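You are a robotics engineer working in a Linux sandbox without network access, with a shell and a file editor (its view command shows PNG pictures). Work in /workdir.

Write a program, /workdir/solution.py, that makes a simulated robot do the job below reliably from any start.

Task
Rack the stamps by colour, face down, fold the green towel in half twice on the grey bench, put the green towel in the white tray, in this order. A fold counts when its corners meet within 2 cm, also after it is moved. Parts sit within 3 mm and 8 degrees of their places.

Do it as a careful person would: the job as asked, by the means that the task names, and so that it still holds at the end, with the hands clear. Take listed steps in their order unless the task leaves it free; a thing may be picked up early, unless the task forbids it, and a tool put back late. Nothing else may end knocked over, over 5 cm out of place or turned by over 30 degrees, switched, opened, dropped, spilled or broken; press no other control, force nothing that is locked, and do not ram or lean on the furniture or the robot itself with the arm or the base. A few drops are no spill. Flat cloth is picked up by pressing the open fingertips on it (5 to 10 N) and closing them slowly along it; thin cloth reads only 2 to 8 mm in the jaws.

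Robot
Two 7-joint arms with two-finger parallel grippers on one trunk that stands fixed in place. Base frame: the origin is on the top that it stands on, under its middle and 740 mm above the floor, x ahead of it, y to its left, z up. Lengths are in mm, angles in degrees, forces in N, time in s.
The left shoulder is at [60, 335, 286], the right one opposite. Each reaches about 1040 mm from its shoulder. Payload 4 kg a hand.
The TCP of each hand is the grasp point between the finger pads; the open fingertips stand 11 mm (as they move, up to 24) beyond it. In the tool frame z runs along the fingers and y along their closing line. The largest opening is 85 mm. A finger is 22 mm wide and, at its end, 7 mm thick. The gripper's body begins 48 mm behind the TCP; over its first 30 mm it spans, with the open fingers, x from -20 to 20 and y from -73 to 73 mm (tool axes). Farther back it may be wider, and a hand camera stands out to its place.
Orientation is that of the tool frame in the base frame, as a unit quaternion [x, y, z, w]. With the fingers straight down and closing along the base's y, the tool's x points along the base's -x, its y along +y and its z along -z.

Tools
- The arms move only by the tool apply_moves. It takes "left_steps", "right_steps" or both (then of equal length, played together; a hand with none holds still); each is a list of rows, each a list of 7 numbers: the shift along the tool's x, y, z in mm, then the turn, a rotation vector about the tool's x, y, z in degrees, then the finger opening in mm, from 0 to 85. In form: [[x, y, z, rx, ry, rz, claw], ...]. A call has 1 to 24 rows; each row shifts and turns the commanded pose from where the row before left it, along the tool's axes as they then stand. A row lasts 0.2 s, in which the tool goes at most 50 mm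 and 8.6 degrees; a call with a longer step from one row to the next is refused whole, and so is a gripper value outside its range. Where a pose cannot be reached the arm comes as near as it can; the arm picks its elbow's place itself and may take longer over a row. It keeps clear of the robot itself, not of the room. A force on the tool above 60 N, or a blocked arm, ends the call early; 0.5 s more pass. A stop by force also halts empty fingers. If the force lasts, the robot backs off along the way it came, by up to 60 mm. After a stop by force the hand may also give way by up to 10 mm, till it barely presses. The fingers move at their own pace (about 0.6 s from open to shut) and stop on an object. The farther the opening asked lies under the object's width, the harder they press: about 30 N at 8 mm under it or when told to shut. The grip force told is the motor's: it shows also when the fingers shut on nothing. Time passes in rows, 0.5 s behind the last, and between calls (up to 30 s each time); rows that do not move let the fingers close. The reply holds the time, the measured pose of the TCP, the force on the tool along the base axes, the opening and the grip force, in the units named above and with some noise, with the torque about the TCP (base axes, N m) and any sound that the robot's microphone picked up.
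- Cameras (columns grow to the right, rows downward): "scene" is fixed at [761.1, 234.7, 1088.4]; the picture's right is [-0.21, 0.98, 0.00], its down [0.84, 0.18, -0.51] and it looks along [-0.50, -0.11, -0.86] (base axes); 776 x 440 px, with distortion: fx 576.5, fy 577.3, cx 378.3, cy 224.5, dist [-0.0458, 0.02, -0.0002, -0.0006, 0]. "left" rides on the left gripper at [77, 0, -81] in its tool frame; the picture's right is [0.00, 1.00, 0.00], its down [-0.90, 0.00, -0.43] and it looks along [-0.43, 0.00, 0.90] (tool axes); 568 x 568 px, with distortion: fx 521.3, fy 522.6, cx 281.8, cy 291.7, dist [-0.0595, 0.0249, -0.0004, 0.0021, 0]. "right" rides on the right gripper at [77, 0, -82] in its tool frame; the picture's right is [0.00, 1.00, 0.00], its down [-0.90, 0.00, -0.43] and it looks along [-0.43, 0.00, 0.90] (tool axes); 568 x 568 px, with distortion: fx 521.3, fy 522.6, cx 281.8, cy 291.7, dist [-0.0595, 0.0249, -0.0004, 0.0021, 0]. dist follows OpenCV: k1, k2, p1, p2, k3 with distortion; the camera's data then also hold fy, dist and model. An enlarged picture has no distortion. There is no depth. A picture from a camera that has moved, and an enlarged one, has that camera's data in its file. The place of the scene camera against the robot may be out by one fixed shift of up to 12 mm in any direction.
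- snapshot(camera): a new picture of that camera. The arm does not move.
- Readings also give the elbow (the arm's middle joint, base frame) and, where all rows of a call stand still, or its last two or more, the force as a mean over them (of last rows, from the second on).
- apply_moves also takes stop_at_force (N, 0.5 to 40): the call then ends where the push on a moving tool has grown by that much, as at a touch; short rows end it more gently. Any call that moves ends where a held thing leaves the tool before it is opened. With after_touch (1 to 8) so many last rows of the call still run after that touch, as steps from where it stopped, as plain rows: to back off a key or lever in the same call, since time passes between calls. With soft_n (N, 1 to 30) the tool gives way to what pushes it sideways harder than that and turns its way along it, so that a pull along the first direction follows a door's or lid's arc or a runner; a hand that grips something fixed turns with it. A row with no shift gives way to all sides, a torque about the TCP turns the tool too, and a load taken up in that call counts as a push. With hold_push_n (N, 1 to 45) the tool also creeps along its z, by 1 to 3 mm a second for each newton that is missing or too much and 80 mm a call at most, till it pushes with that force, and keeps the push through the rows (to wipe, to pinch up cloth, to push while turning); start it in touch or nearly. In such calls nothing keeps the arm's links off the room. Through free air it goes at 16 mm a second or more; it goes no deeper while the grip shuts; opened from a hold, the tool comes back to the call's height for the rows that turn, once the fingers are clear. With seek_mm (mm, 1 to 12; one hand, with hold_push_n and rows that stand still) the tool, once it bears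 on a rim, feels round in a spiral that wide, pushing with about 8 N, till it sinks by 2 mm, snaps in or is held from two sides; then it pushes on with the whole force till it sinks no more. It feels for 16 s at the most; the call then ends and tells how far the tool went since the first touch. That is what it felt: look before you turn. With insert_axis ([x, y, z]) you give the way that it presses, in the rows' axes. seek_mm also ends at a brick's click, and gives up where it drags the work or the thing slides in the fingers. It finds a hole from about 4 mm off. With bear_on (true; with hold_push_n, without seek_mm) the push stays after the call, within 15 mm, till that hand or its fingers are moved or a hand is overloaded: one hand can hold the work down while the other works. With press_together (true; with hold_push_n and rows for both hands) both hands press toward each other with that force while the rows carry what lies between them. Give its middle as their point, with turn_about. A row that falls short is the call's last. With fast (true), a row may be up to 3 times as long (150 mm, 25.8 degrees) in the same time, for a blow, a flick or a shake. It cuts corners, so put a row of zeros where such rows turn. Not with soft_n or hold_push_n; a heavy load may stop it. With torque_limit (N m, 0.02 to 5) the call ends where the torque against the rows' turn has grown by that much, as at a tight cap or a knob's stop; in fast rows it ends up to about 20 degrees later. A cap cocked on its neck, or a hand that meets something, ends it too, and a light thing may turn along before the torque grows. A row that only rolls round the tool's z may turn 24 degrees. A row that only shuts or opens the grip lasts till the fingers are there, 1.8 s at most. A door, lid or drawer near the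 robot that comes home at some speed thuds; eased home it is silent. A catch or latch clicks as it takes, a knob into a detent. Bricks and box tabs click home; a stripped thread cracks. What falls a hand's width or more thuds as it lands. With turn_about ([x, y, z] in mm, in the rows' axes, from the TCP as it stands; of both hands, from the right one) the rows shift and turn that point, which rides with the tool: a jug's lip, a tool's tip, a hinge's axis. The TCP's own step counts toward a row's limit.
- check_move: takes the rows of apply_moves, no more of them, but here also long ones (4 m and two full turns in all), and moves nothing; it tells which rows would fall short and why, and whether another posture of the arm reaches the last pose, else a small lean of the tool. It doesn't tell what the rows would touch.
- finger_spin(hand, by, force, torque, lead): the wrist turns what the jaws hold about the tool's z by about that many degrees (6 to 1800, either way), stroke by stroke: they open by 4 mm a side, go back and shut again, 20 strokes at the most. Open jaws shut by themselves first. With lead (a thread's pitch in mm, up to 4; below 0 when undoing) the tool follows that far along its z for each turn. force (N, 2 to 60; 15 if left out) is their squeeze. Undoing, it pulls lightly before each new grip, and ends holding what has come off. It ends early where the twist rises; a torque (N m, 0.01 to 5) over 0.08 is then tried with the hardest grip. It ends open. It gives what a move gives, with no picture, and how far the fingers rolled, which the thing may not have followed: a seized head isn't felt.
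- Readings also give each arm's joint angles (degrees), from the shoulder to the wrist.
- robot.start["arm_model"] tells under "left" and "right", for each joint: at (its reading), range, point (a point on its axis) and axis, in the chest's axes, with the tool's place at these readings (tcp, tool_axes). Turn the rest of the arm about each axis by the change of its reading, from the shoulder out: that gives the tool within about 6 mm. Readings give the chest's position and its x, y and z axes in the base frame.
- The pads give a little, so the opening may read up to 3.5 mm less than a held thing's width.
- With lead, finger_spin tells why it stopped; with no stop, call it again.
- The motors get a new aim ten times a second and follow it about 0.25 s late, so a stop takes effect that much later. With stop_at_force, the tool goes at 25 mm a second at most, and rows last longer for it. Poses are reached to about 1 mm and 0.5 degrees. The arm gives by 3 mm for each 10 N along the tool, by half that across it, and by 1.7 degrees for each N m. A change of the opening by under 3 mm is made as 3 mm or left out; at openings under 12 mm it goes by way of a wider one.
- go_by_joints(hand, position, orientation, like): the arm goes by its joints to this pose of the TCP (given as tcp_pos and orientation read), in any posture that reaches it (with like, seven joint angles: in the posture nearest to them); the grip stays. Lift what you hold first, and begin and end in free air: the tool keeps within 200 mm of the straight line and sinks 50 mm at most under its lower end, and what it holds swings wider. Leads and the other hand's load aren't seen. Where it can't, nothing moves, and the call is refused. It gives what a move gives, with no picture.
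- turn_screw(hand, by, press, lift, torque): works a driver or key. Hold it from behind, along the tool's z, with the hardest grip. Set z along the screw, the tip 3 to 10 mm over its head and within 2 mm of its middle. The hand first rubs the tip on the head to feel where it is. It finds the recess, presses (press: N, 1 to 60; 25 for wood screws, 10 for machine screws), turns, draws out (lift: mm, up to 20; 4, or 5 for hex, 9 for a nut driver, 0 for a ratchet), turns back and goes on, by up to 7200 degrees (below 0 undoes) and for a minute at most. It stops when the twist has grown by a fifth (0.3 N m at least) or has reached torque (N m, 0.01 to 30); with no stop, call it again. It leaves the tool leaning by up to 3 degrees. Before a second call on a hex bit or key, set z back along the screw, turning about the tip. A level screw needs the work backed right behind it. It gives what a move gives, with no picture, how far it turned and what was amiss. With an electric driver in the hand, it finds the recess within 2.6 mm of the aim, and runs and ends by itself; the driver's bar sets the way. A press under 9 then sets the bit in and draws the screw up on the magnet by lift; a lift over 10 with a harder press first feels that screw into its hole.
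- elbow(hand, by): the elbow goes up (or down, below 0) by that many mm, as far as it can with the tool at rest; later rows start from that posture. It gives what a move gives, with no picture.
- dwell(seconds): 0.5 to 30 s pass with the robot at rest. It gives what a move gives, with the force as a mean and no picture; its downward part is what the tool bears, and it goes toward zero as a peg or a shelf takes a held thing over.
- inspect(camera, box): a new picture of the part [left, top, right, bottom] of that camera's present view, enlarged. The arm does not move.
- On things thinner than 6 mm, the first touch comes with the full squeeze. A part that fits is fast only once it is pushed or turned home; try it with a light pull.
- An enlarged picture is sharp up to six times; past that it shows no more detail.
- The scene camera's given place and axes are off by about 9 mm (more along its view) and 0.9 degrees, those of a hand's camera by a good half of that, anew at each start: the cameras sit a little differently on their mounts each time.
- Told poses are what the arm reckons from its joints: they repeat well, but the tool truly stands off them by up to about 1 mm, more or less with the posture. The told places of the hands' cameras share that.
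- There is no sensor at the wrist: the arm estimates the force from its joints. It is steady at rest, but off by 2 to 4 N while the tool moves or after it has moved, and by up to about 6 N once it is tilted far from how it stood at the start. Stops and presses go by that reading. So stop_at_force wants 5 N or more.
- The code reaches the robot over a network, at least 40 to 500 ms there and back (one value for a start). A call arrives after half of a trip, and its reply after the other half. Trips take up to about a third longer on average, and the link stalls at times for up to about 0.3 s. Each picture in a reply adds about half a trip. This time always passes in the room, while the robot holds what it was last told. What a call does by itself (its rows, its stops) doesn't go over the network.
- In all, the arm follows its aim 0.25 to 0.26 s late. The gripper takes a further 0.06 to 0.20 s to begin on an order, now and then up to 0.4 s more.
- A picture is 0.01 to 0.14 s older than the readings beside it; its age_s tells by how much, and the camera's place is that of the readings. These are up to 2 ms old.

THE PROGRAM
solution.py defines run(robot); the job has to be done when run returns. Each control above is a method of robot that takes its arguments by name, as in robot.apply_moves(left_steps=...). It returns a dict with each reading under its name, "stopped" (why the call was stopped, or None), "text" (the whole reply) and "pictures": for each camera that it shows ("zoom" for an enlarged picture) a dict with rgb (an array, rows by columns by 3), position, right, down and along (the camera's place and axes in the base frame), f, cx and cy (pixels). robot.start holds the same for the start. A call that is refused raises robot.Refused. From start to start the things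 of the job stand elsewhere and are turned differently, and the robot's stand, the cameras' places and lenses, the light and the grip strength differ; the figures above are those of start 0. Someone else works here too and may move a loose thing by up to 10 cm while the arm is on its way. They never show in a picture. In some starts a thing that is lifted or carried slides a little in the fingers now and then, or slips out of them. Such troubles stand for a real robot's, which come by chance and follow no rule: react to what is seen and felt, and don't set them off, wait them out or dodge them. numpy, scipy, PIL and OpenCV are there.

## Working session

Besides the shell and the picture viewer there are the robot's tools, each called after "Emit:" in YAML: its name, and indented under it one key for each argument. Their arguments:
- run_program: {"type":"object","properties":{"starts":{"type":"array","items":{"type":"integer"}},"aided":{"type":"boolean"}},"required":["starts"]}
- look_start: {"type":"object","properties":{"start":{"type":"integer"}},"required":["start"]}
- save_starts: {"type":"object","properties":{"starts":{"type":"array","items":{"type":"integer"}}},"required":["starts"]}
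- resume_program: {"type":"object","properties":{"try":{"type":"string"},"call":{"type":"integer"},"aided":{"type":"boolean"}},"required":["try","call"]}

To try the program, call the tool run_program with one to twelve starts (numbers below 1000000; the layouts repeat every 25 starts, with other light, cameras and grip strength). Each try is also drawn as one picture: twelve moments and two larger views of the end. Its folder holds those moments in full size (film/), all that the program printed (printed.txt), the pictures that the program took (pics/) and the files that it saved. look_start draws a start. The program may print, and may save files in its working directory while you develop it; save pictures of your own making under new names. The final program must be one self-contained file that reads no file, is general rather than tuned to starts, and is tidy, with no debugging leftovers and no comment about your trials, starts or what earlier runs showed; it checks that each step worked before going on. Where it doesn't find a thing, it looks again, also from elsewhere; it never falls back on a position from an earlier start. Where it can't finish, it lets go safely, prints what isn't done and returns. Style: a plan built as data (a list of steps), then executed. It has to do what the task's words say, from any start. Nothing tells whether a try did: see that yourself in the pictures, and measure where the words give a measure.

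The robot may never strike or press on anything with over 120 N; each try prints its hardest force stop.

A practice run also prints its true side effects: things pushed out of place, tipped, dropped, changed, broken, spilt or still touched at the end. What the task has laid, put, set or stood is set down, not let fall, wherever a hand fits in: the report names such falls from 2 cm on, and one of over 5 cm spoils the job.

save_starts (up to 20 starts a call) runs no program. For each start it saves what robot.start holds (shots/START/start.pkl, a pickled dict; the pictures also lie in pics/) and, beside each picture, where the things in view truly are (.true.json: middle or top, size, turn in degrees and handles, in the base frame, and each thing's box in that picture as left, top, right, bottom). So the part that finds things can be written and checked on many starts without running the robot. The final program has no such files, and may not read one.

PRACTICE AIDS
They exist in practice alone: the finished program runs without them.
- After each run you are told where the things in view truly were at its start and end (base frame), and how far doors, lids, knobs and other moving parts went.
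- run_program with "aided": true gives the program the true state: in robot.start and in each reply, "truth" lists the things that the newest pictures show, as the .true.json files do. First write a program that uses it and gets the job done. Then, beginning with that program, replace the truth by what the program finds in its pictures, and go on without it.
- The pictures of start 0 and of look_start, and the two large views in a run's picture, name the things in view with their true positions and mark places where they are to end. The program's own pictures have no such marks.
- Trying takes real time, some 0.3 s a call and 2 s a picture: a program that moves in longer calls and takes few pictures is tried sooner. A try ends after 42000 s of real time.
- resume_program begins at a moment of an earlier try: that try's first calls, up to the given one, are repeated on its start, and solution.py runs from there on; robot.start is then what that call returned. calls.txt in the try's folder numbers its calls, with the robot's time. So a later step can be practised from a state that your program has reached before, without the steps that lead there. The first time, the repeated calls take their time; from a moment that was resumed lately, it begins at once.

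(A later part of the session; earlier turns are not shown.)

View /workdir/view/a.png

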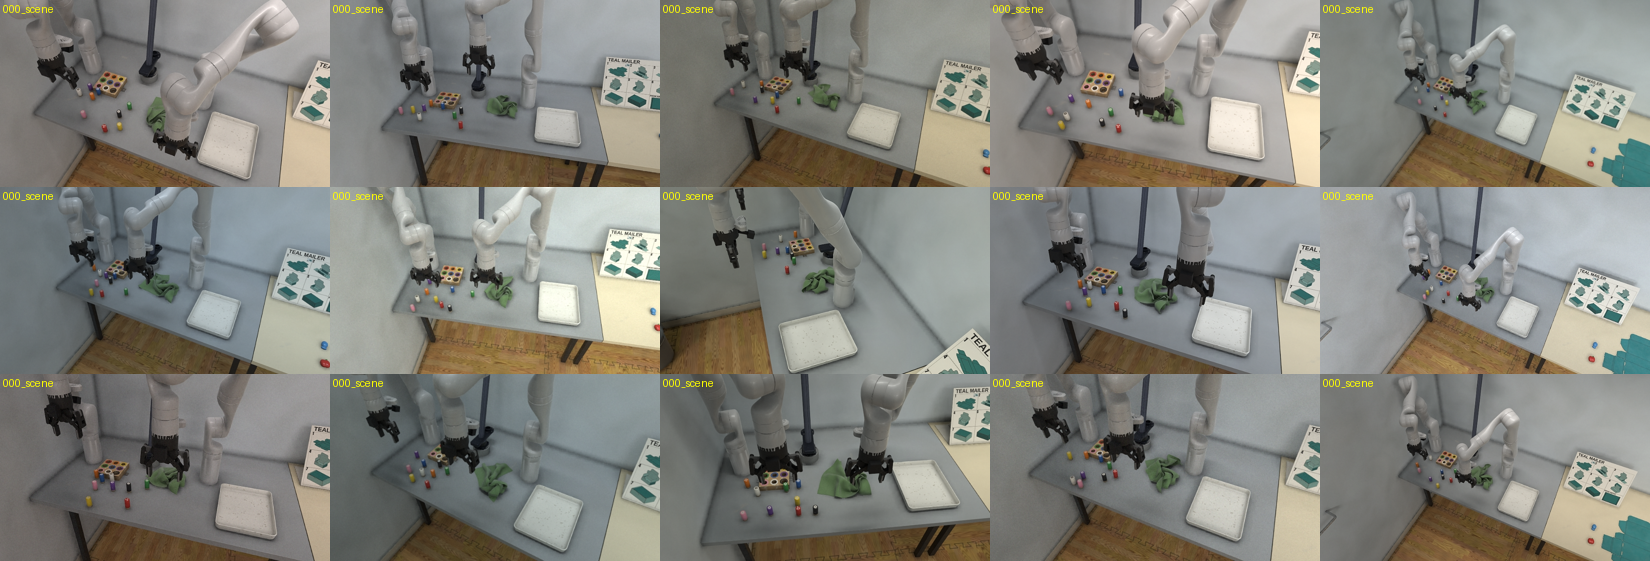

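```bash
cd /workdir && wc -l src/*.py && cat src/00_head.py src/05_motion.py
```

```text
   55 src/00_head.py
  168 src/05_motion.py
   97 src/10_vision.py
  100 src/20_stampvision.py
  197 src/30_stamps.py
  617 total
"""Racks the stamps by colour, folds the towel in half twice and lays it in the tray."""
import itertools
from collections import namedtuple

import cv2
import numpy as np
from scipy import ndimage, optimize
from scipy.spatial.transform import Rotation

# The robot (mm, degrees).
HANDS = ("left", "right")
SIDE = {"left": 1, "right": -1}
SHOULDER = {hand: np.array([60.0, 330.0 * SIDE[hand], 286.0]) for hand in HANDS}
UPPER_ARM, FOREARM, WRIST = 420.8, 314.4, 309.5
CAMERA_AT = np.array([77.0, 0.0, -81.0])
CAMERA_LEAN = 25.5
FINGERS_DOWN = Rotation.from_quat([0, 1, 0, 0])
WIDE = 85.0
UP = np.array([0.0, 0.0, 1.0])

# The fixed bench, which has a wall along its right edge, and the sizes of the parts.
BENCH_LOW, BENCH_HIGH = np.array([-245.0, -445.0]), np.array([445.0, 745.0])
STAMP_RADIUS, STAMP_HEIGHT = 11.0, 50.0
RACK_HEIGHT, RACK_PITCH, RING_RADIUS, RING_MIDDLE = 30.0, 44.0, 18.0, 15.3

Pose = namedtuple("Pose", "position rotation")


class Trouble(Exception):
    """A step did not work as it should."""


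def unit(v):
    v = np.asarray(v, float)
    return v / np.maximum(np.linalg.norm(v, axis=-1, keepdims=True), 1e-9)


def length(v):
    return np.linalg.norm(v, axis=-1)


def at_height(place, z):
    return np.array([place[0], place[1], z], float)


def heading(v):
    return float(np.degrees(np.arctan2(v[1], v[0])))


def towards(degrees):
    return np.array([np.cos(np.radians(degrees)), np.sin(np.radians(degrees)), 0.0])


def wrapped(degrees):
    return (degrees + 180) % 360 - 180
# ---------------------------------------------------------------- arms

def attitude(yaw, pitch=0.0, roll=0.0):
    """Fingers down, leaning by pitch so that the wrist lies towards yaw; the camera is opposite."""
    return Rotation.from_euler("ZYX", [yaw, pitch, roll], degrees=True) * FINGERS_DOWN


def angles_of(rotation):
    return (rotation * FINGERS_DOWN.inv()).as_euler("ZYX", degrees=True)


def looking_at(point, distance, yaw, pitch=CAMERA_LEAN):
    """The pose from which the hand's camera has the point in the middle of its picture."""
    rotation = attitude(yaw, pitch)
    sight = np.array([-np.sin(np.radians(CAMERA_LEAN)), 0, np.cos(np.radians(CAMERA_LEAN))])
    return Pose(np.asarray(point, float) - rotation.apply(CAMERA_AT + distance * sight), rotation)


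def posture(hand, pose):
    """The joint angles that reach a pose with the elbow up."""
    wrist = pose.position - pose.rotation.apply(WRIST * UP) - SHOULDER[hand]
    bend = np.arccos(np.clip((wrist @ wrist - UPPER_ARM ** 2 - FOREARM ** 2) / (2 * UPPER_ARM * FOREARM), -1, 1))
    lean = (np.arctan2(length(wrist[:2]), wrist[2])
            - np.arctan2(FOREARM * np.sin(bend), UPPER_ARM + FOREARM * np.cos(bend)))
    forearm = Rotation.from_euler("ZY", [np.radians(heading(wrist)), lean + bend])
    rest = (forearm.inv() * pose.rotation * Rotation.from_rotvec(np.pi * UP)).as_euler("ZYZ", degrees=True)
    if abs(rest[0]) > 100:
        rest = [wrapped(rest[0] + 180), -rest[1], wrapped(rest[2] + 180)]
    side = SIDE[hand]
    return np.array([-side * heading(wrist), np.degrees(lean), 0.0, np.degrees(bend),
                     side * rest[0], rest[1], side * rest[2]])


def ease(hand, pose):
    """How many degrees a pose leaves before a joint's end or an awkward posture."""
    q = posture(hand, pose)
    return min(q[3] - 20, 143 - q[3], 100 - abs(q[4]), q[5] - 8, 115 - q[5], 165 - abs(q[6]))


def turn_between(hand, start, goal, last_joint=None):
    """The change of yaw, pitch and roll between two poses, the way round that the last joint allows."""
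    turn = wrapped(angles_of(goal.rotation) - angles_of(start.rotation))
    before, after = posture(hand, start), posture(hand, goal)
    if last_joint is not None:
        before[6] = last_joint + wrapped(before[6] - last_joint)
    expected = -SIDE[hand] * (after - before)[[0, 6]].sum()
    turn[0] += 360 * round((expected - turn[0]) / 360)
    return turn


def between(start, goal, turn, part):
    return Pose(start.position + part * (goal.position - start.position),
                attitude(*(angles_of(start.rotation) + part * turn)))


def tip_reach(opening):
    """How far the fingertips stand beyond the TCP: they advance as they shut."""
    return float(np.interp(opening, [0, 20, 40, 60, 85], [24.0, 23.6, 22.0, 18.5, 11.0]))


def hand_spheres(opening):
    """Spheres (x, y, z, radius in the tool frame) that fill the fingers, and the rest of the hand."""
    tip, half = tip_reach(opening), opening / 2
    fingers = [(x, side * (half + r), tip - back, r) for side in (-1, 1) for x in (-7, 0, 7)
               for back, r in ((3.5, 3.5), (12, 4.5), (22, 5.5), (32, 7))]
    rest = [(0, side * y, z, r) for side in (-1, 1)
            for y, z, r in ((half + 14, tip - 50, 16), (half / 2 + 34, -60, 22))]
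    rest += [(0, 0, -80, 36), (0, 0, -120, 42), (84, 0, -94, 24), (-50, 0, -100, 24), (0, 0, -WRIST, 66)]
    rest += [(60, y, -165, 26) for y in (-30, 0, 30)] + [(0, 0, z, 46) for z in (-170, -215, -260)]
    return np.array(fingers, float), np.array(rest, float)


class Arms:
    """Moves the hands through poses given in the base frame, and takes the pictures."""

    def __init__(self, robot):
        self.robot = robot
        self.reading = robot.start
        self.grip = {hand: WIDE for hand in HANDS}
        self.mount = {camera: np.zeros(6) for camera in (*HANDS, "scene")}

    def pose(self, hand):
        return Pose(np.array(self.reading[hand + "_tcp_pos"], float),
                    Rotation.from_quat(self.reading[hand + "_orientation"]))

    def opening(self, hand):
        return self.reading[hand + "_grip_width"]

    def force(self, hand):
        return np.array(self.reading[hand + "_wrist_force"], float)

    def shifted(self, hand, shift):
        pose = self.pose(hand)
        return Pose(pose.position + shift, pose.rotation)

    def look(self, camera):
        return View(self.robot.snapshot(camera=camera)["pictures"][camera], self.mount[camera])

    def follow(self, paths, grips=None, **options):
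        """Plays one pose (and opening) a row for each hand given; tells why it stopped, if it did."""
        rows = {}
        for hand, path in paths.items():
            openings = np.broadcast_to((grips or {}).get(hand, self.grip[hand]), len(path))
            rows[hand] = [np.r_[a.rotation.inv().apply(b.position - a.position),
                                (a.rotation.inv() * b.rotation).as_rotvec(degrees=True), opening].tolist()
                          for a, b, opening in zip([self.pose(hand), *path], path, openings)]
            self.grip[hand] = float(openings[-1])
        for first in range(0, len(next(iter(rows.values()))), 24):
            steps = {hand + "_steps": rows[hand][first:first + 24] for hand in rows}
            self.reading = self.robot.apply_moves(**steps, **options)
            if self.reading["stopped"]:
                break
        return self.reading["stopped"]

    def turn_to(self, hand, goal):
        """The change of yaw, pitch and roll to a goal, the way round that the last joint allows."""
        return turn_between(hand, self.pose(hand), goal, self.reading[hand + "_joint angles"][6])

    def push(self, goals, step=40.0, grips=None, **options):
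        """Goes straight from goal to goal (a pose or a list of them for each hand), at most step mm a row.

        Tells why it stopped, if it did."""
        ways = {hand: [goal] if isinstance(goal, Pose) else list(goal) for hand, goal in goals.items()}
        paths = {hand: [] for hand in ways}
        for ends in zip(*ways.values()):
            legs = [(path[-1], end, turn_between(hand, path[-1], end)) if path
                    else (self.pose(hand), end, self.turn_to(hand, end))
                    for (hand, path), end in zip(paths.items(), ends)]
            count = 1 + int(max(max(length(b.position - a.position) / step, length(turn) / 7.2) for a, b, turn in legs))
            for path, leg in zip(paths.values(), legs):
                path += [between(*leg, part / count) for part in range(1, count + 1)]
        return self.follow(paths, grips, **options)

    def move(self, goals, step=40.0, grips=None):
        """Goes straight to the goals through free air."""
        stopped = self.push(goals, step, grips)
        if stopped:
            raise Trouble(stopped)
        for hand, goal in goals.items():
            goal = goal if isinstance(goal, Pose) else goal[-1]
            if self.miss(hand, goal) > 15:
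                log(self.pose(hand).position, self.reading[hand + "_joint angles"], self.reading["text"].split("chest axes")[1][60:])
                raise Trouble(f"the {hand} hand did not get to {goal.position.round()}")

    def miss(self, hand, goal):
        """How far a hand stands from a pose, in mm or degrees."""
        pose = self.pose(hand)
        return max(length(pose.position - goal.position), np.degrees((pose.rotation.inv() * goal.rotation).magnitude()))

    def settle(self, hand, goal):
        """Goes to a pose close by and corrects what the motors leave over."""
        for _ in range(4):
            if self.miss(hand, goal) > 0.4:
                self.move({hand: goal}, 10)

    def set_grip(self, grips, rows=1):
        """Changes the openings evenly over so many rows, with the hands at rest."""
        ramps = {hand: np.linspace(min(self.opening(hand), WIDE), grips[hand], rows + 1)[1:].clip(0, WIDE)
                 for hand in grips}
        self.follow({hand: [self.pose(hand)] * rows for hand in grips}, ramps)

    def swing(self, hand, goal):
        """Goes to a pose high in free air by the joints, ending with the elbow up."""
        self.reading = self.robot.go_by_joints(
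            hand=hand, position=goal.position.tolist(), orientation=goal.rotation.as_quat().tolist(),
            like=posture(hand, goal).tolist())
        if self.reading["stopped"]:
            raise Trouble(self.reading["stopped"])
```

```bash
cd /workdir && cat src/10_vision.py src/20_stampvision.py
```

```text
# ---------------------------------------------------------------- pictures

class View:
    """A picture with its camera, corrected by that camera's mounting error."""

    def __init__(self, picture, mount=None):
        self.picture = picture
        self.rgb = np.asarray(picture["rgb"], np.float32)
        self.focal = np.array([picture["f"], picture.get("fy", picture["f"])], float)
        self.middle = np.array([picture["cx"], picture["cy"]], float) - 0.5
        self.lens = np.array(picture.get("dist", np.zeros(5)), float)
        self.remount(np.zeros(6) if mount is None else mount)

    def remount(self, mount):
        """mount: the camera's shift (mm) and turn (degrees) in its own axes."""
        told = np.array([self.picture[k] for k in ("right", "down", "along")], float).T
        self.origin = np.array(self.picture["position"], float) + told @ mount[:3]
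        self.axes = told @ Rotation.from_rotvec(mount[3:6], degrees=True).as_matrix()

    def pixels(self, points):
        local = (np.asarray(points, float) - self.origin) @ self.axes
        depth = np.maximum(local[..., 2], 1e-3)
        x, y = np.clip(local[..., 0] / depth, -2, 2), np.clip(local[..., 1] / depth, -2, 2)
        k1, k2, p1, p2, k3 = self.lens
        r2 = x * x + y * y
        gain = 1 + r2 * (k1 + r2 * (k2 + r2 * k3))
        bent = [x * gain + 2 * p1 * x * y + p2 * (r2 + 2 * x * x),
                y * gain + p1 * (r2 + 2 * y * y) + 2 * p2 * x * y]
        return np.stack(bent, -1) * self.focal + self.middle

    def rays(self, pixels):
        pixels = np.asarray(pixels, float)
        flat = ((pixels - self.middle) / self.focal).reshape(-1, 1, 2)
        flat = cv2.undistortPoints(flat, np.eye(3), self.lens).reshape(-1, 2)
        rays = np.c_[flat, np.ones(len(flat))] @ self.axes.T
        return unit(rays).reshape(pixels.shape[:-1] + (3,))

    def on_level(self, pixels, z):
        """Where the pixels' rays meet the level plane at height z."""
        rays = self.rays(pixels)
        return self.origin + rays * ((z - self.origin[2]) / np.minimum(rays[..., 2:], -1e-3))

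    def shows(self, points, margin=0):
        at = self.pixels(points)
        size = np.array(self.rgb.shape[1::-1])
        return np.all((at >= margin) & (at <= size - 1 - margin), -1)

    def sample(self, points, image=None):
        """The values of the picture (or of an image like it) at a grid of points."""
        at = self.pixels(points).astype(np.float32)
        return cv2.remap(self.rgb if image is None else image, at[..., 0], at[..., 1],
                         cv2.INTER_LINEAR, borderMode=cv2.BORDER_REPLICATE)


class Grid:
    """A level raster over the bench; rows run along x, columns along y."""

    def __init__(self, low, high, z, cell):
        self.low, self.cell = np.array(low[:2], float), cell
        x, y = np.meshgrid(np.arange(low[0], high[0], cell), np.arange(low[1], high[1], cell), indexing="ij")
        self.points = np.stack([x, y, np.full_like(x, z)], -1).astype(float)
        self.shape = x.shape

    def place(self, index):
        return self.low + self.cell * np.asarray(index, float)

    def index(self, place):
        return (np.asarray(place, float)[..., :2] - self.low) / self.cell


def circle_points(centre, radii, count=72):
    """Level circles round a point, as an array of angles by radii by 3."""
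    angles = np.linspace(0, 2 * np.pi, count, endpoint=False)
    spokes = np.stack([np.cos(angles), np.sin(angles), 0 * angles], -1)
    return np.asarray(centre, float) + spokes[:, None] * np.asarray(radii, float)[None, :, None]


def fit_circle(view, centre, radius, reach=2.5):
    """Fits a level circle to the edge near the given one: centre, radius, share of the edge seen."""
    centre, share = np.array(centre, float), 0.0
    for span in (reach, 1.5):
        radii = radius + np.linspace(-span, span, 41)
        points = circle_points(centre, radii)
        change = np.linalg.norm(ndimage.gaussian_filter1d(view.sample(points), 2.5, axis=1, order=1), axis=2)
        weight = np.maximum(change - 0.6 * change.max(1, keepdims=True), 0) + 1e-9
        edge = (points[..., :2] * weight[..., None]).sum(1) / weight.sum(1)[:, None]
        fit = optimize.least_squares(lambda c: np.linalg.norm(edge - c[:2], axis=1) - c[2],
                                     [*centre[:2], radius], loss="cauchy", f_scale=0.2)
        centre[:2], radius = fit.x[:2], fit.x[2]
        share = np.mean((np.abs(fit.fun) < 0.5) & view.shows(points[:, -1]))
    return centre, radius, share


def peaks(score, floor, spacing):
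    """The local maxima of a score image above a floor, best first."""
    found = np.argwhere((score == ndimage.maximum_filter(score, int(spacing))) & (score > floor))
    return sorted(map(tuple, found), key=lambda at: -score[at])
# ---------------------------------------------------------------- finding the rack and the stamps

def bench_grey(view):
    """The colour in which a picture shows the bare bench."""
    grid = Grid(BENCH_LOW, BENCH_HIGH, 0, 5)
    colours = view.sample(grid.points)[view.shows(grid.points)]
    dull = colours[(np.ptp(colours, axis=1) < 0.3 * colours.max(1)) & (colours.mean(1) > 55)]
    return np.median(dull, 0) if len(dull) > 20 else np.full(3, 128.0)


def tint(colour, grey):
    """A colour against the bench's grey, in a space where shade counts for less than hue."""
    logs = np.log((np.asarray(colour, float) + 10) / (np.asarray(grey) + 10))
    return logs - 0.6 * logs.mean(-1, keepdims=True)


def polar_kernel(radius, width, cell):
    """The weights of a ring-shaped filter, and the angle of each of its cells."""
    half = int((radius + 2 * width) / cell)
    x, y = np.mgrid[-half:half + 1, -half:half + 1] * cell
    weight = np.exp(-0.5 * ((np.hypot(x, y) - radius) / width) ** 2)
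    return (weight / weight.sum()).astype(np.float32), np.arctan2(y, x).astype(np.float32)


def seen_grid(view, z, cell):
    """A raster at height z over as much of the bench as the picture shows."""
    coarse = Grid(BENCH_LOW, BENCH_HIGH + 20, z, 10).points
    seen = coarse[view.shows(coarse)]
    return Grid(seen.min(0), seen.max(0) + 10, z, cell)


def find_rings(view):
    """The centres of the coloured rings round the rack's holes."""
    grid = seen_grid(view, RACK_HEIGHT, 1.0)
    image = view.sample(grid.points)
    dx, dy = (ndimage.gaussian_filter(image, (1, 1, 0), order=order) for order in ((1, 0, 0), (0, 1, 0)))
    norm = (dx * dx + dy * dy).sum(2) + 20
    weight, angle = polar_kernel(RING_RADIUS, 0.7, grid.cell)
    roundness = (cv2.filter2D((dx * dx - dy * dy).sum(2) / norm, -1, weight * np.cos(2 * angle))
                 + cv2.filter2D(2 * (dx * dy).sum(2) / norm, -1, weight * np.sin(2 * angle)))
    fits = [fit_circle(view, grid.points[at], RING_RADIUS) for at in peaks(roundness, 0.5, 25)[:16]]
    return np.array([centre for centre, radius, share in fits
                     if share > 0.8 and abs(radius - RING_RADIUS) < 1.2]).reshape(-1, 3)


def rosette(view, centre, petals):
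    """The share of the contrast round a point that repeats so many times in a turn, and its depth."""
    values = view.sample(circle_points(centre, np.linspace(3.5, 7.5, 8), 96))
    power = (np.abs(np.fft.rfft(values, axis=0) / 96) ** 2).sum(2).mean(1)
    return (power[petals] + power[2 * petals]) / (power[2:].sum() + 2), np.sqrt(power[petals])


def find_stamp_tops(view, grid):
    """The stamps that stand on their faces, known by the flowers on their backs: (centre, colour)."""
    image = view.sample(grid.points)
    weight, angle = polar_kernel(6.2, 0.6, grid.cell)
    spread = (cv2.filter2D(image * image, -1, weight) - cv2.filter2D(image, -1, weight) ** 2).sum(2)
    counts = range(3, 13)
    kernels = [[weight * wave(n * angle) for wave in (np.cos, np.sin)] for n in counts]
    shares = np.array([sum((cv2.filter2D(image, -1, k - weight * k.sum()) ** 2).sum(2) for k in pair)
                       for pair in kernels]) * 2 / (spread + 40) * view.shows(grid.points, 8)
    tops = []
    for at in peaks(shares.max(0), 0.25, 10 / grid.cell)[:40]:
        petals, start, z = counts[shares[(slice(None), *at)].argmax()], grid.points[at][:2], grid.points[at][2]
        fit = optimize.minimize(lambda xy: -rosette(view, at_height(xy, z), petals)[0], start, method="Nelder-Mead",
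                                options=dict(xatol=0.02, fatol=1, initial_simplex=start + 0.3 * np.eye(3, 2)))
        centre = at_height(fit.x, z)
        share, depth = rosette(view, centre, petals)
        outline = circle_points(centre, [8.8, 12.5])
        rim, outside = view.sample(outline).transpose(1, 0, 2)
        colour = np.median(rim, 0)
        uneven = np.percentile(length(rim - colour), 75)
        if (share > 0.65 and uneven < 25 + depth and view.shows(outline).all()
                and np.percentile(length(outside - rim), 70) > max(15, 1.5 * uneven)):
            tops.append((centre, colour))
    return tops


def colour_name(shade):
    """The everyday name of a tint."""
    names = {"red": (0.5, -0.45, -0.5), "orange": (0.5, 0.0, -0.6), "yellow": (0.4, 0.3, -0.6),
             "green": (-0.3, 0.2, -0.3), "blue": (-0.5, -0.2, 0.2), "purple": (-0.1, -0.4, 0.1),
             "pink": (0.3, -0.1, 0.0), "white": (0.15, 0.15, 0.1), "black": (-0.4, -0.4, -0.4)}
    return min(names, key=lambda name: length(shade - names[name]))


def calibrate(views, sightings, points, free):
    """The mounting error that makes a camera's sightings (view, point, pixel) agree, and the points.

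    The points are found along with it where they are free."""
    def misfit(values):
        for view in views:
            view.remount(values[:6])
        places = values[6:].reshape(-1, 3) if free else points
        errors = [views[view].pixels(places[point]) - pixel for view, point, pixel in sightings]
        return np.r_[np.ravel(errors), values[:3] / 6, values[3:6] / 0.6]

    fit = optimize.least_squares(misfit, np.r_[np.zeros(6), points.ravel() if free else []], loss="soft_l1")
    misfit(fit.x)
    return fit.x[:6], fit.x[6:].reshape(-1, 3) if free else points
```

```bash
cd /workdir && cat src/30_stamps.py dbg.py load.py mk.sh show.sh mont.py exp.py
```

```text
# ---------------------------------------------------------------- racking the stamps

STAMP_OPENING, STAMP_RELEASE = 36.0, 29.0
GRIP_DEPTH = 20.0
CARRY_HEIGHT = 80.0
OPEN_SPOT = (260.0, -180.0)


def fixed_posts(hand):
    """The pole and the other arm, as upright cylinders (x, y, radius, height)."""
    x, y = SHOULDER[hand][:2]
    return [(0, 0, 62, 170), (0, 0, 25, 1500), (x, -y, 48, 230), (x, -y, 64, 760)]


def clearance(pose, opening, posts, floor=lambda points: 0.0):
    """The least gap between the hand and the wall, the floor under it and upright cylinders."""
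    posts, gaps = np.array(posts, float), []
    for spheres, spare in zip(hand_spheres(opening), (0, 4)):
        points = pose.position + pose.rotation.apply(spheres[:, :3])
        beside = length(points[:, None, :2] - posts[:, :2]) - posts[:, 2]
        above = points[:, None, 2] - posts[:, 3]
        apart = np.where((beside > 0) & (above > 0), np.hypot(beside, above), np.maximum(beside, above))
        apart = np.minimum(apart.min(1), points[:, 1] - BENCH_LOW[1])
        gaps.append((apart - spheres[:, 3]).min() - spare)
    return min(gaps)


def grip_on_top(top, yaw, pitch):
    """The pose in which the fingers reach GRIP_DEPTH down the sides of an upright stamp."""
    rotation = attitude(yaw, pitch)
    lean = np.radians(abs(pitch))
    pad = np.asarray(top, float) + UP * (11 * (np.cos(lean) + np.sin(lean)) - GRIP_DEPTH)
    return Pose(pad - rotation.apply(UP * (tip_reach(2 * STAMP_RADIUS) - 11)), rotation)


class StampWork:
    """Puts each stamp into the hole of its colour. The left arm reaches all of them clear of the wall."""

    def __init__(self, arms):
        self.arms, self.hand = arms, "left"
        self.holes = np.zeros((0, 3))
        self.shades = np.zeros((0, 3))
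        self.loose = {}
        self.racked = set()

    def name(self, stamp):
        return colour_name(self.shades[stamp]) + " stamp"

    def travel(self, goal, opening, step=40):
        """Goes to a pose over the stamps; next to the wall or a post, the hand turns out in the open."""
        arms, hand = self.arms, self.hand
        start, turn = arms.pose(hand), arms.turn_to(hand, goal)
        gaps = [clearance(between(start, goal, turn, part), opening, fixed_posts(hand)) for part in np.linspace(0, 1, 20)]
        way = [goal]
        if min(gaps) < min(25, gaps[0] - 1, gaps[-1] - 1):
            middle = at_height(OPEN_SPOT, max(start.position[2], goal.position[2]) + 10)
            way = [Pose(middle, start.rotation), Pose(middle, goal.rotation), goal]
        for pose in way:
            arms.move({hand: pose}, step, {hand: opening})

    def view_from(self, pose, opening=WIDE):
        self.travel(pose, opening)
        return self.arms.look(self.hand)

    def overview(self, distance=330):
        """Pictures from above of the stretch of bench beside the wall."""
        for x, y in ((220, -100), (220, -265), (340, -290), (340, -110), (340, 70), (220, 70)):
            yield self.view_from(looking_at([x, y, STAMP_HEIGHT], distance, 90))

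    def find_rack(self):
        """Finds the holes and their colours, and from views of them the camera's mounting error."""
        for view in itertools.chain(self.overview(), self.overview(260)):
            rings = find_rings(view)
            if len(rings) >= 3:
                break
        else:
            raise Trouble("the rack is not to be seen")
        for distance in (330, 270):
            view = self.view_from(looking_at((rings.min(0) + rings.max(0)) / 2, distance, 90, 20))
            rings = find_rings(view)
            if len(rings) < 3:
                raise Trouble("the rack is not to be seen from above")
        views = [view] + [self.view_from(looking_at(rings.mean(0), 215, yaw, pitch))
                          for yaw, pitch in ((30, 10), (90, 0), (150, 10), (220, -5))]
        for _ in range(2):
            sightings = [(number, length(rings - ring).argmin(), view.pixels(ring))
                         for number, view in enumerate(views) for ring in find_rings(view)
                         if length(rings - ring).min() < 20]
            mount, rings = calibrate(views, sightings, rings, free=True)
        if np.abs(rings[:, 2] - RACK_HEIGHT).max() > 3:
            raise Trouble("the views of the rack do not agree")
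        self.arms.mount[self.hand], self.holes = mount, rings
        self.shades = np.median([[tint(np.median(view.sample(circle_points(ring, [RING_MIDDLE]))[:, 0], 0), grey)
                                  for ring in rings] for view, grey in zip(views, map(bench_grey, views))], 0)
        log("mount", mount, "holes", rings.mean(0), [self.name(i) for i in range(len(rings))])

    def top_height(self):
        return STAMP_HEIGHT + self.holes[:, 2].mean() - RACK_HEIGHT

    def sight(self, view, grid=None):
        """The stamps that a picture shows upright on the bench, as (centre, tint)."""
        grey = bench_grey(view)
        return [(centre, tint(colour, grey))
                for centre, colour in find_stamp_tops(view, grid or seen_grid(view, self.top_height(), 0.5))
                if length(self.holes[:, :2] - centre[:2]).min() > 20]

    def survey(self, distance=330):
        """Finds the loose stamps and pairs them with the empty holes by colour."""
        groups = []
        for view in self.overview(distance):
            for centre, shade in self.sight(view):
                group = next((group for group in groups if length(group[0][:3] - centre) < 5), None)
                if group is None:
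                    groups.append(group := [])
                group.append(np.r_[centre, shade])
        found = np.array([np.median(group, 0) for group in groups]).reshape(-1, 6)
        wanted = [stamp for stamp in range(len(self.holes)) if stamp not in self.racked]
        unlike = np.minimum(length(found[:, None, 3:] - self.shades[wanted]), 0.6)
        self.loose = {wanted[j]: found[i, :3] for i, j in zip(*optimize.linear_sum_assignment(unlike ** 2))
                      if unlike[i, j] < 0.6}
        log("survey", [len(g) for g in groups], {self.name(k): v[:2] for k, v in self.loose.items()})

    def posts(self, without):
        others = [(*top[:2], STAMP_RADIUS, STAMP_HEIGHT) for stamp, top in self.loose.items() if stamp != without]
        racked = [(*self.holes[stamp][:2], STAMP_RADIUS, STAMP_HEIGHT + 8) for stamp in self.racked]
        return fixed_posts(self.hand) + others + racked

    def merit(self, pose, opening, posts):
        """How roomy and easy a pose and the way straight up from it are."""
        raised = Pose(pose.position + CARRY_HEIGHT * UP, pose.rotation)
        gap = min(clearance(pose, opening, posts), clearance(raised, opening, posts))
        return min(gap, 10) + min(gap, 3) * 4 + min(min(ease(self.hand, pose), ease(self.hand, raised)), 10)

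    def choose_grip(self, stamp):
        """The pitch of the hand, and its yaw at the stamp and at the hole, that leave it most room."""
        posts, choices = self.posts(stamp), []
        seat = at_height(self.holes[stamp], STAMP_HEIGHT)
        for pitch in (0, 10, -10, 20, -20, 30, -30):
            def best(top, opening):
                return max((self.merit(grip_on_top(top, yaw, pitch), opening, posts) - abs(yaw - 135) / 200, yaw)
                           for yaw in range(-30, 270, 15))
            (take, take_yaw), (put, put_yaw) = best(self.loose[stamp], STAMP_OPENING), best(seat, STAMP_RELEASE)
            choices.append((take + put - abs(pitch) / 10, pitch, take_yaw, put_yaw))
        log("grip", max(choices))
        return max(choices)[1:]

    def near(self, view, top, reach):
        """The centre of the stamp's back that a picture shows within reach of a place."""
        tops = find_stamp_tops(view, Grid(top[:2] - reach - 10, top[:2] + reach + 10, top[2], 0.4))
        return min((centre for centre, _ in tops), key=lambda centre: length(centre - top), default=None)

    def take(self, stamp):
        """Picks a stamp up; gives the yaw for the hole, and the stamp's back in the tool frame."""
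        arms, hand = self.arms, self.hand
        pitch, yaw, put_yaw = self.choose_grip(stamp)
        view = self.view_from(grip_on_top(self.loose[stamp] + CARRY_HEIGHT * UP, yaw, pitch), STAMP_OPENING + 14)
        top = self.near(view, self.loose[stamp], 5)
        if top is None:
            raise Trouble("gone")
        log("seen", top - self.loose[stamp])
        arms.move({hand: grip_on_top(top + (GRIP_DEPTH + 6) * UP, yaw, pitch)}, 20, {hand: STAMP_OPENING})
        if arms.push({hand: grip_on_top(top, yaw, pitch)}, 5, stop_at_force=8):
            raise Trouble("the fingers met something beside the " + self.name(stamp))
        arms.set_grip({hand: 0}, 3)
        gripped = arms.pose(hand)
        log("gripped", arms.opening(hand), arms.force(hand), gripped.rotation.inv().apply(top - gripped.position), angles_of(gripped.rotation))
        arms.move({hand: arms.shifted(hand, CARRY_HEIGHT * UP)}, 20)
        upright = Rotation.from_euler("z", put_yaw - yaw, degrees=True) * gripped.rotation
        return upright, gripped.rotation.inv().apply(top - gripped.position)

    def rack(self, stamp):
        arms, hand = self.arms, self.hand
        log("==", self.name(stamp))
        upright, back = self.take(stamp)

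        def over_hole(height):
            return Pose(self.holes[stamp] + (STAMP_HEIGHT + height) * UP - upright.apply(back), upright)

        self.travel(over_hole(CARRY_HEIGHT - RACK_HEIGHT), 0, 25)
        arms.move({hand: over_hole(15)}, 15)
        view, pose = arms.look(hand), arms.pose(hand)
        top = self.near(view, pose.position + pose.rotation.apply(back), 4)
        log("in hand", None if top is None else pose.rotation.inv().apply(top - pose.position) - back)
        t = thing(self.name(stamp).split()[0] + " clay")
        log("true", t and (np.array(t["centre"]) + 25 * UP - pose.position - pose.rotation.apply(back), t["tilt"]), arms.opening(hand))
        arms.push({hand: over_hole(3)}, 4, stop_at_force=7)
        arms.settle(hand, over_hole(3))
        log("over", arms.pose(hand).position - over_hole(0).position, angles_of(arms.pose(hand).rotation), arms.force(hand))
        stop = arms.push({hand: over_hole(-RACK_HEIGHT)}, 2.5, stop_at_force=7)
        log("down", arms.pose(hand).position - over_hole(0).position, arms.force(hand), stop)
        if arms.pose(hand).position[2] > over_hole(-15).position[2]:
            arms.follow({hand: [arms.pose(hand)] * 2}, hold_push_n=10, seek_mm=3, insert_axis=upright.inv().apply(-UP).tolist())
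            log("seek", arms.pose(hand).position - over_hole(0).position, arms.force(hand), arms.reading["text"][:300])
        arms.set_grip({hand: STAMP_RELEASE})
        arms.move({hand: over_hole(CARRY_HEIGHT - RACK_HEIGHT)}, 20)
        del self.loose[stamp]
        self.racked.add(stamp)
# ---- development only
import pickle as _pickle, time as _time
np.set_printoptions(precision=2, suppress=True, linewidth=220)
class Spy:
    cur = None
    def __init__(s, robot):
        s._r = robot; s.start = robot.start; s.Refused = robot.Refused; s.n = 0; s.shots = []; s.last = robot.start; s.truth = robot.start.get('truth'); Spy.cur = s; s.tag = ''; s.t0 = _time.time()
        s.logf = open('log.txt', 'w')
    def __getattr__(s, name):
        f = getattr(s._r, name)
        def call(**kw):
            r = f(**kw); s.n += 1
            if 'left_tcp_pos' in r: s.last = r
            if r.get('stopped'): log('  [stop]', r['stopped'][:110])
            for k in r:
                if 'sound' in k or 'hear' in k: log('  [sound]', k, r[k])
            for c, p in (r.get('pictures') or {}).items():
                s.truth = r.get('truth')
                s.shots.append(dict(n=s.n, cam=kw.get('camera', c), kind=c, tag=s.tag, pic=p, truth=r.get('truth'), last={k: v for k, v in s.last.items() if k not in ('pictures', 'text', 'truth')}))
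            return r
        return call
    def save(s, **extra):
        _pickle.dump(dict(shots=s.shots, **extra), open('shots.pkl', 'wb')); s.logf.flush()
def log(*a):
    s = Spy.cur
    if s is None: print(*a); return
    print(f"[{s.n} {s.last.get('t')}s {_time.time()-s.t0:.0f}]", *[str(x).replace('array', '').replace('np.float64', '').replace('\n', '') for x in a], file=s.logf, flush=True)
def thing(name):
    return next((t for t in (Spy.cur.truth or []) if t['name'].startswith(name)), None)
import glob,pickle,sys,time,json
for f in sorted(glob.glob('/workdir/src/[0-9]*.py')): exec(compile(open(f).read(),f,'exec'))
np.set_printoptions(precision=2,suppress=True,linewidth=200)
exec(open('/workdir/dbg.py').read())
#!/bin/bash
# development build: sources + spy + experiment
cd /workdir; (for f in src/[0-9]*.py dbg.py ${1:-exp.py}; do cat $f; echo; echo; done) > solution.py; python3 -m py_compile solution.py
#!/bin/bash
# show.sh [cols] [size] [run]: log and montage of the newest run
cd /workdir; R=${3:-$(ls -d runs/*_start* | tail -1)}; echo $R; grep -v "^chest\|^left_\|^right_" $R/log.txt | sed 's/\.0\b//g' | cut -c1-230; python3 mont.py view/a.png ${1:-4} ${2:-420} $(ls $R/pics/*.png | grep -v "/000_" | tail -n +${SKIP:-3})
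import sys
from PIL import Image, ImageDraw
out=sys.argv[1]; cols=int(sys.argv[2]); sz=int(sys.argv[3]); fs=sys.argv[4:]
ims=[Image.open(f).convert('RGB') for f in fs]
ims=[i.resize((sz,int(i.height*sz/i.width))) for i in ims]
h=max(i.height for i in ims)
M=Image.new('RGB',(cols*sz,h*((len(ims)+cols-1)//cols)))
for k,i in enumerate(ims):
    ImageDraw.Draw(i).text((3,3),fs[k].split('/')[-1][:-4],fill=(255,255,0))
    M.paste(i,((k%cols)*sz,(k//cols)*h))
M.save(out)
def run(robot):
    robot = Spy(robot); arms = Arms(robot)
    try:
        arms.swing("right", Pose(np.array([610., -180, 615]), attitude(-75, 0, 50)))
        log(arms.reading['right_joint angles'], arms.reading['right_elbow'])
        arms.swing("left", looking_at([300, 0, 50], 330, 90))
        w = StampWork(arms); w.find_rack(); w.survey()
        for s in sorted(w.loose, key=lambda s: length(w.loose[s] - w.holes.mean(0))):
            for attempt in range(2):
                try:
                    if s in w.loose: w.rack(s)
                    break
                except Trouble as e:
                    log("TROUBLE", e); arms.look("left")
                    arms.push({"left": arms.shifted("left", 50 * UP)}); w.survey()
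        w.view_from(looking_at(w.holes.mean(0), 270, 90, 20))
    finally:
        robot.save(mount=arms.mount)
```

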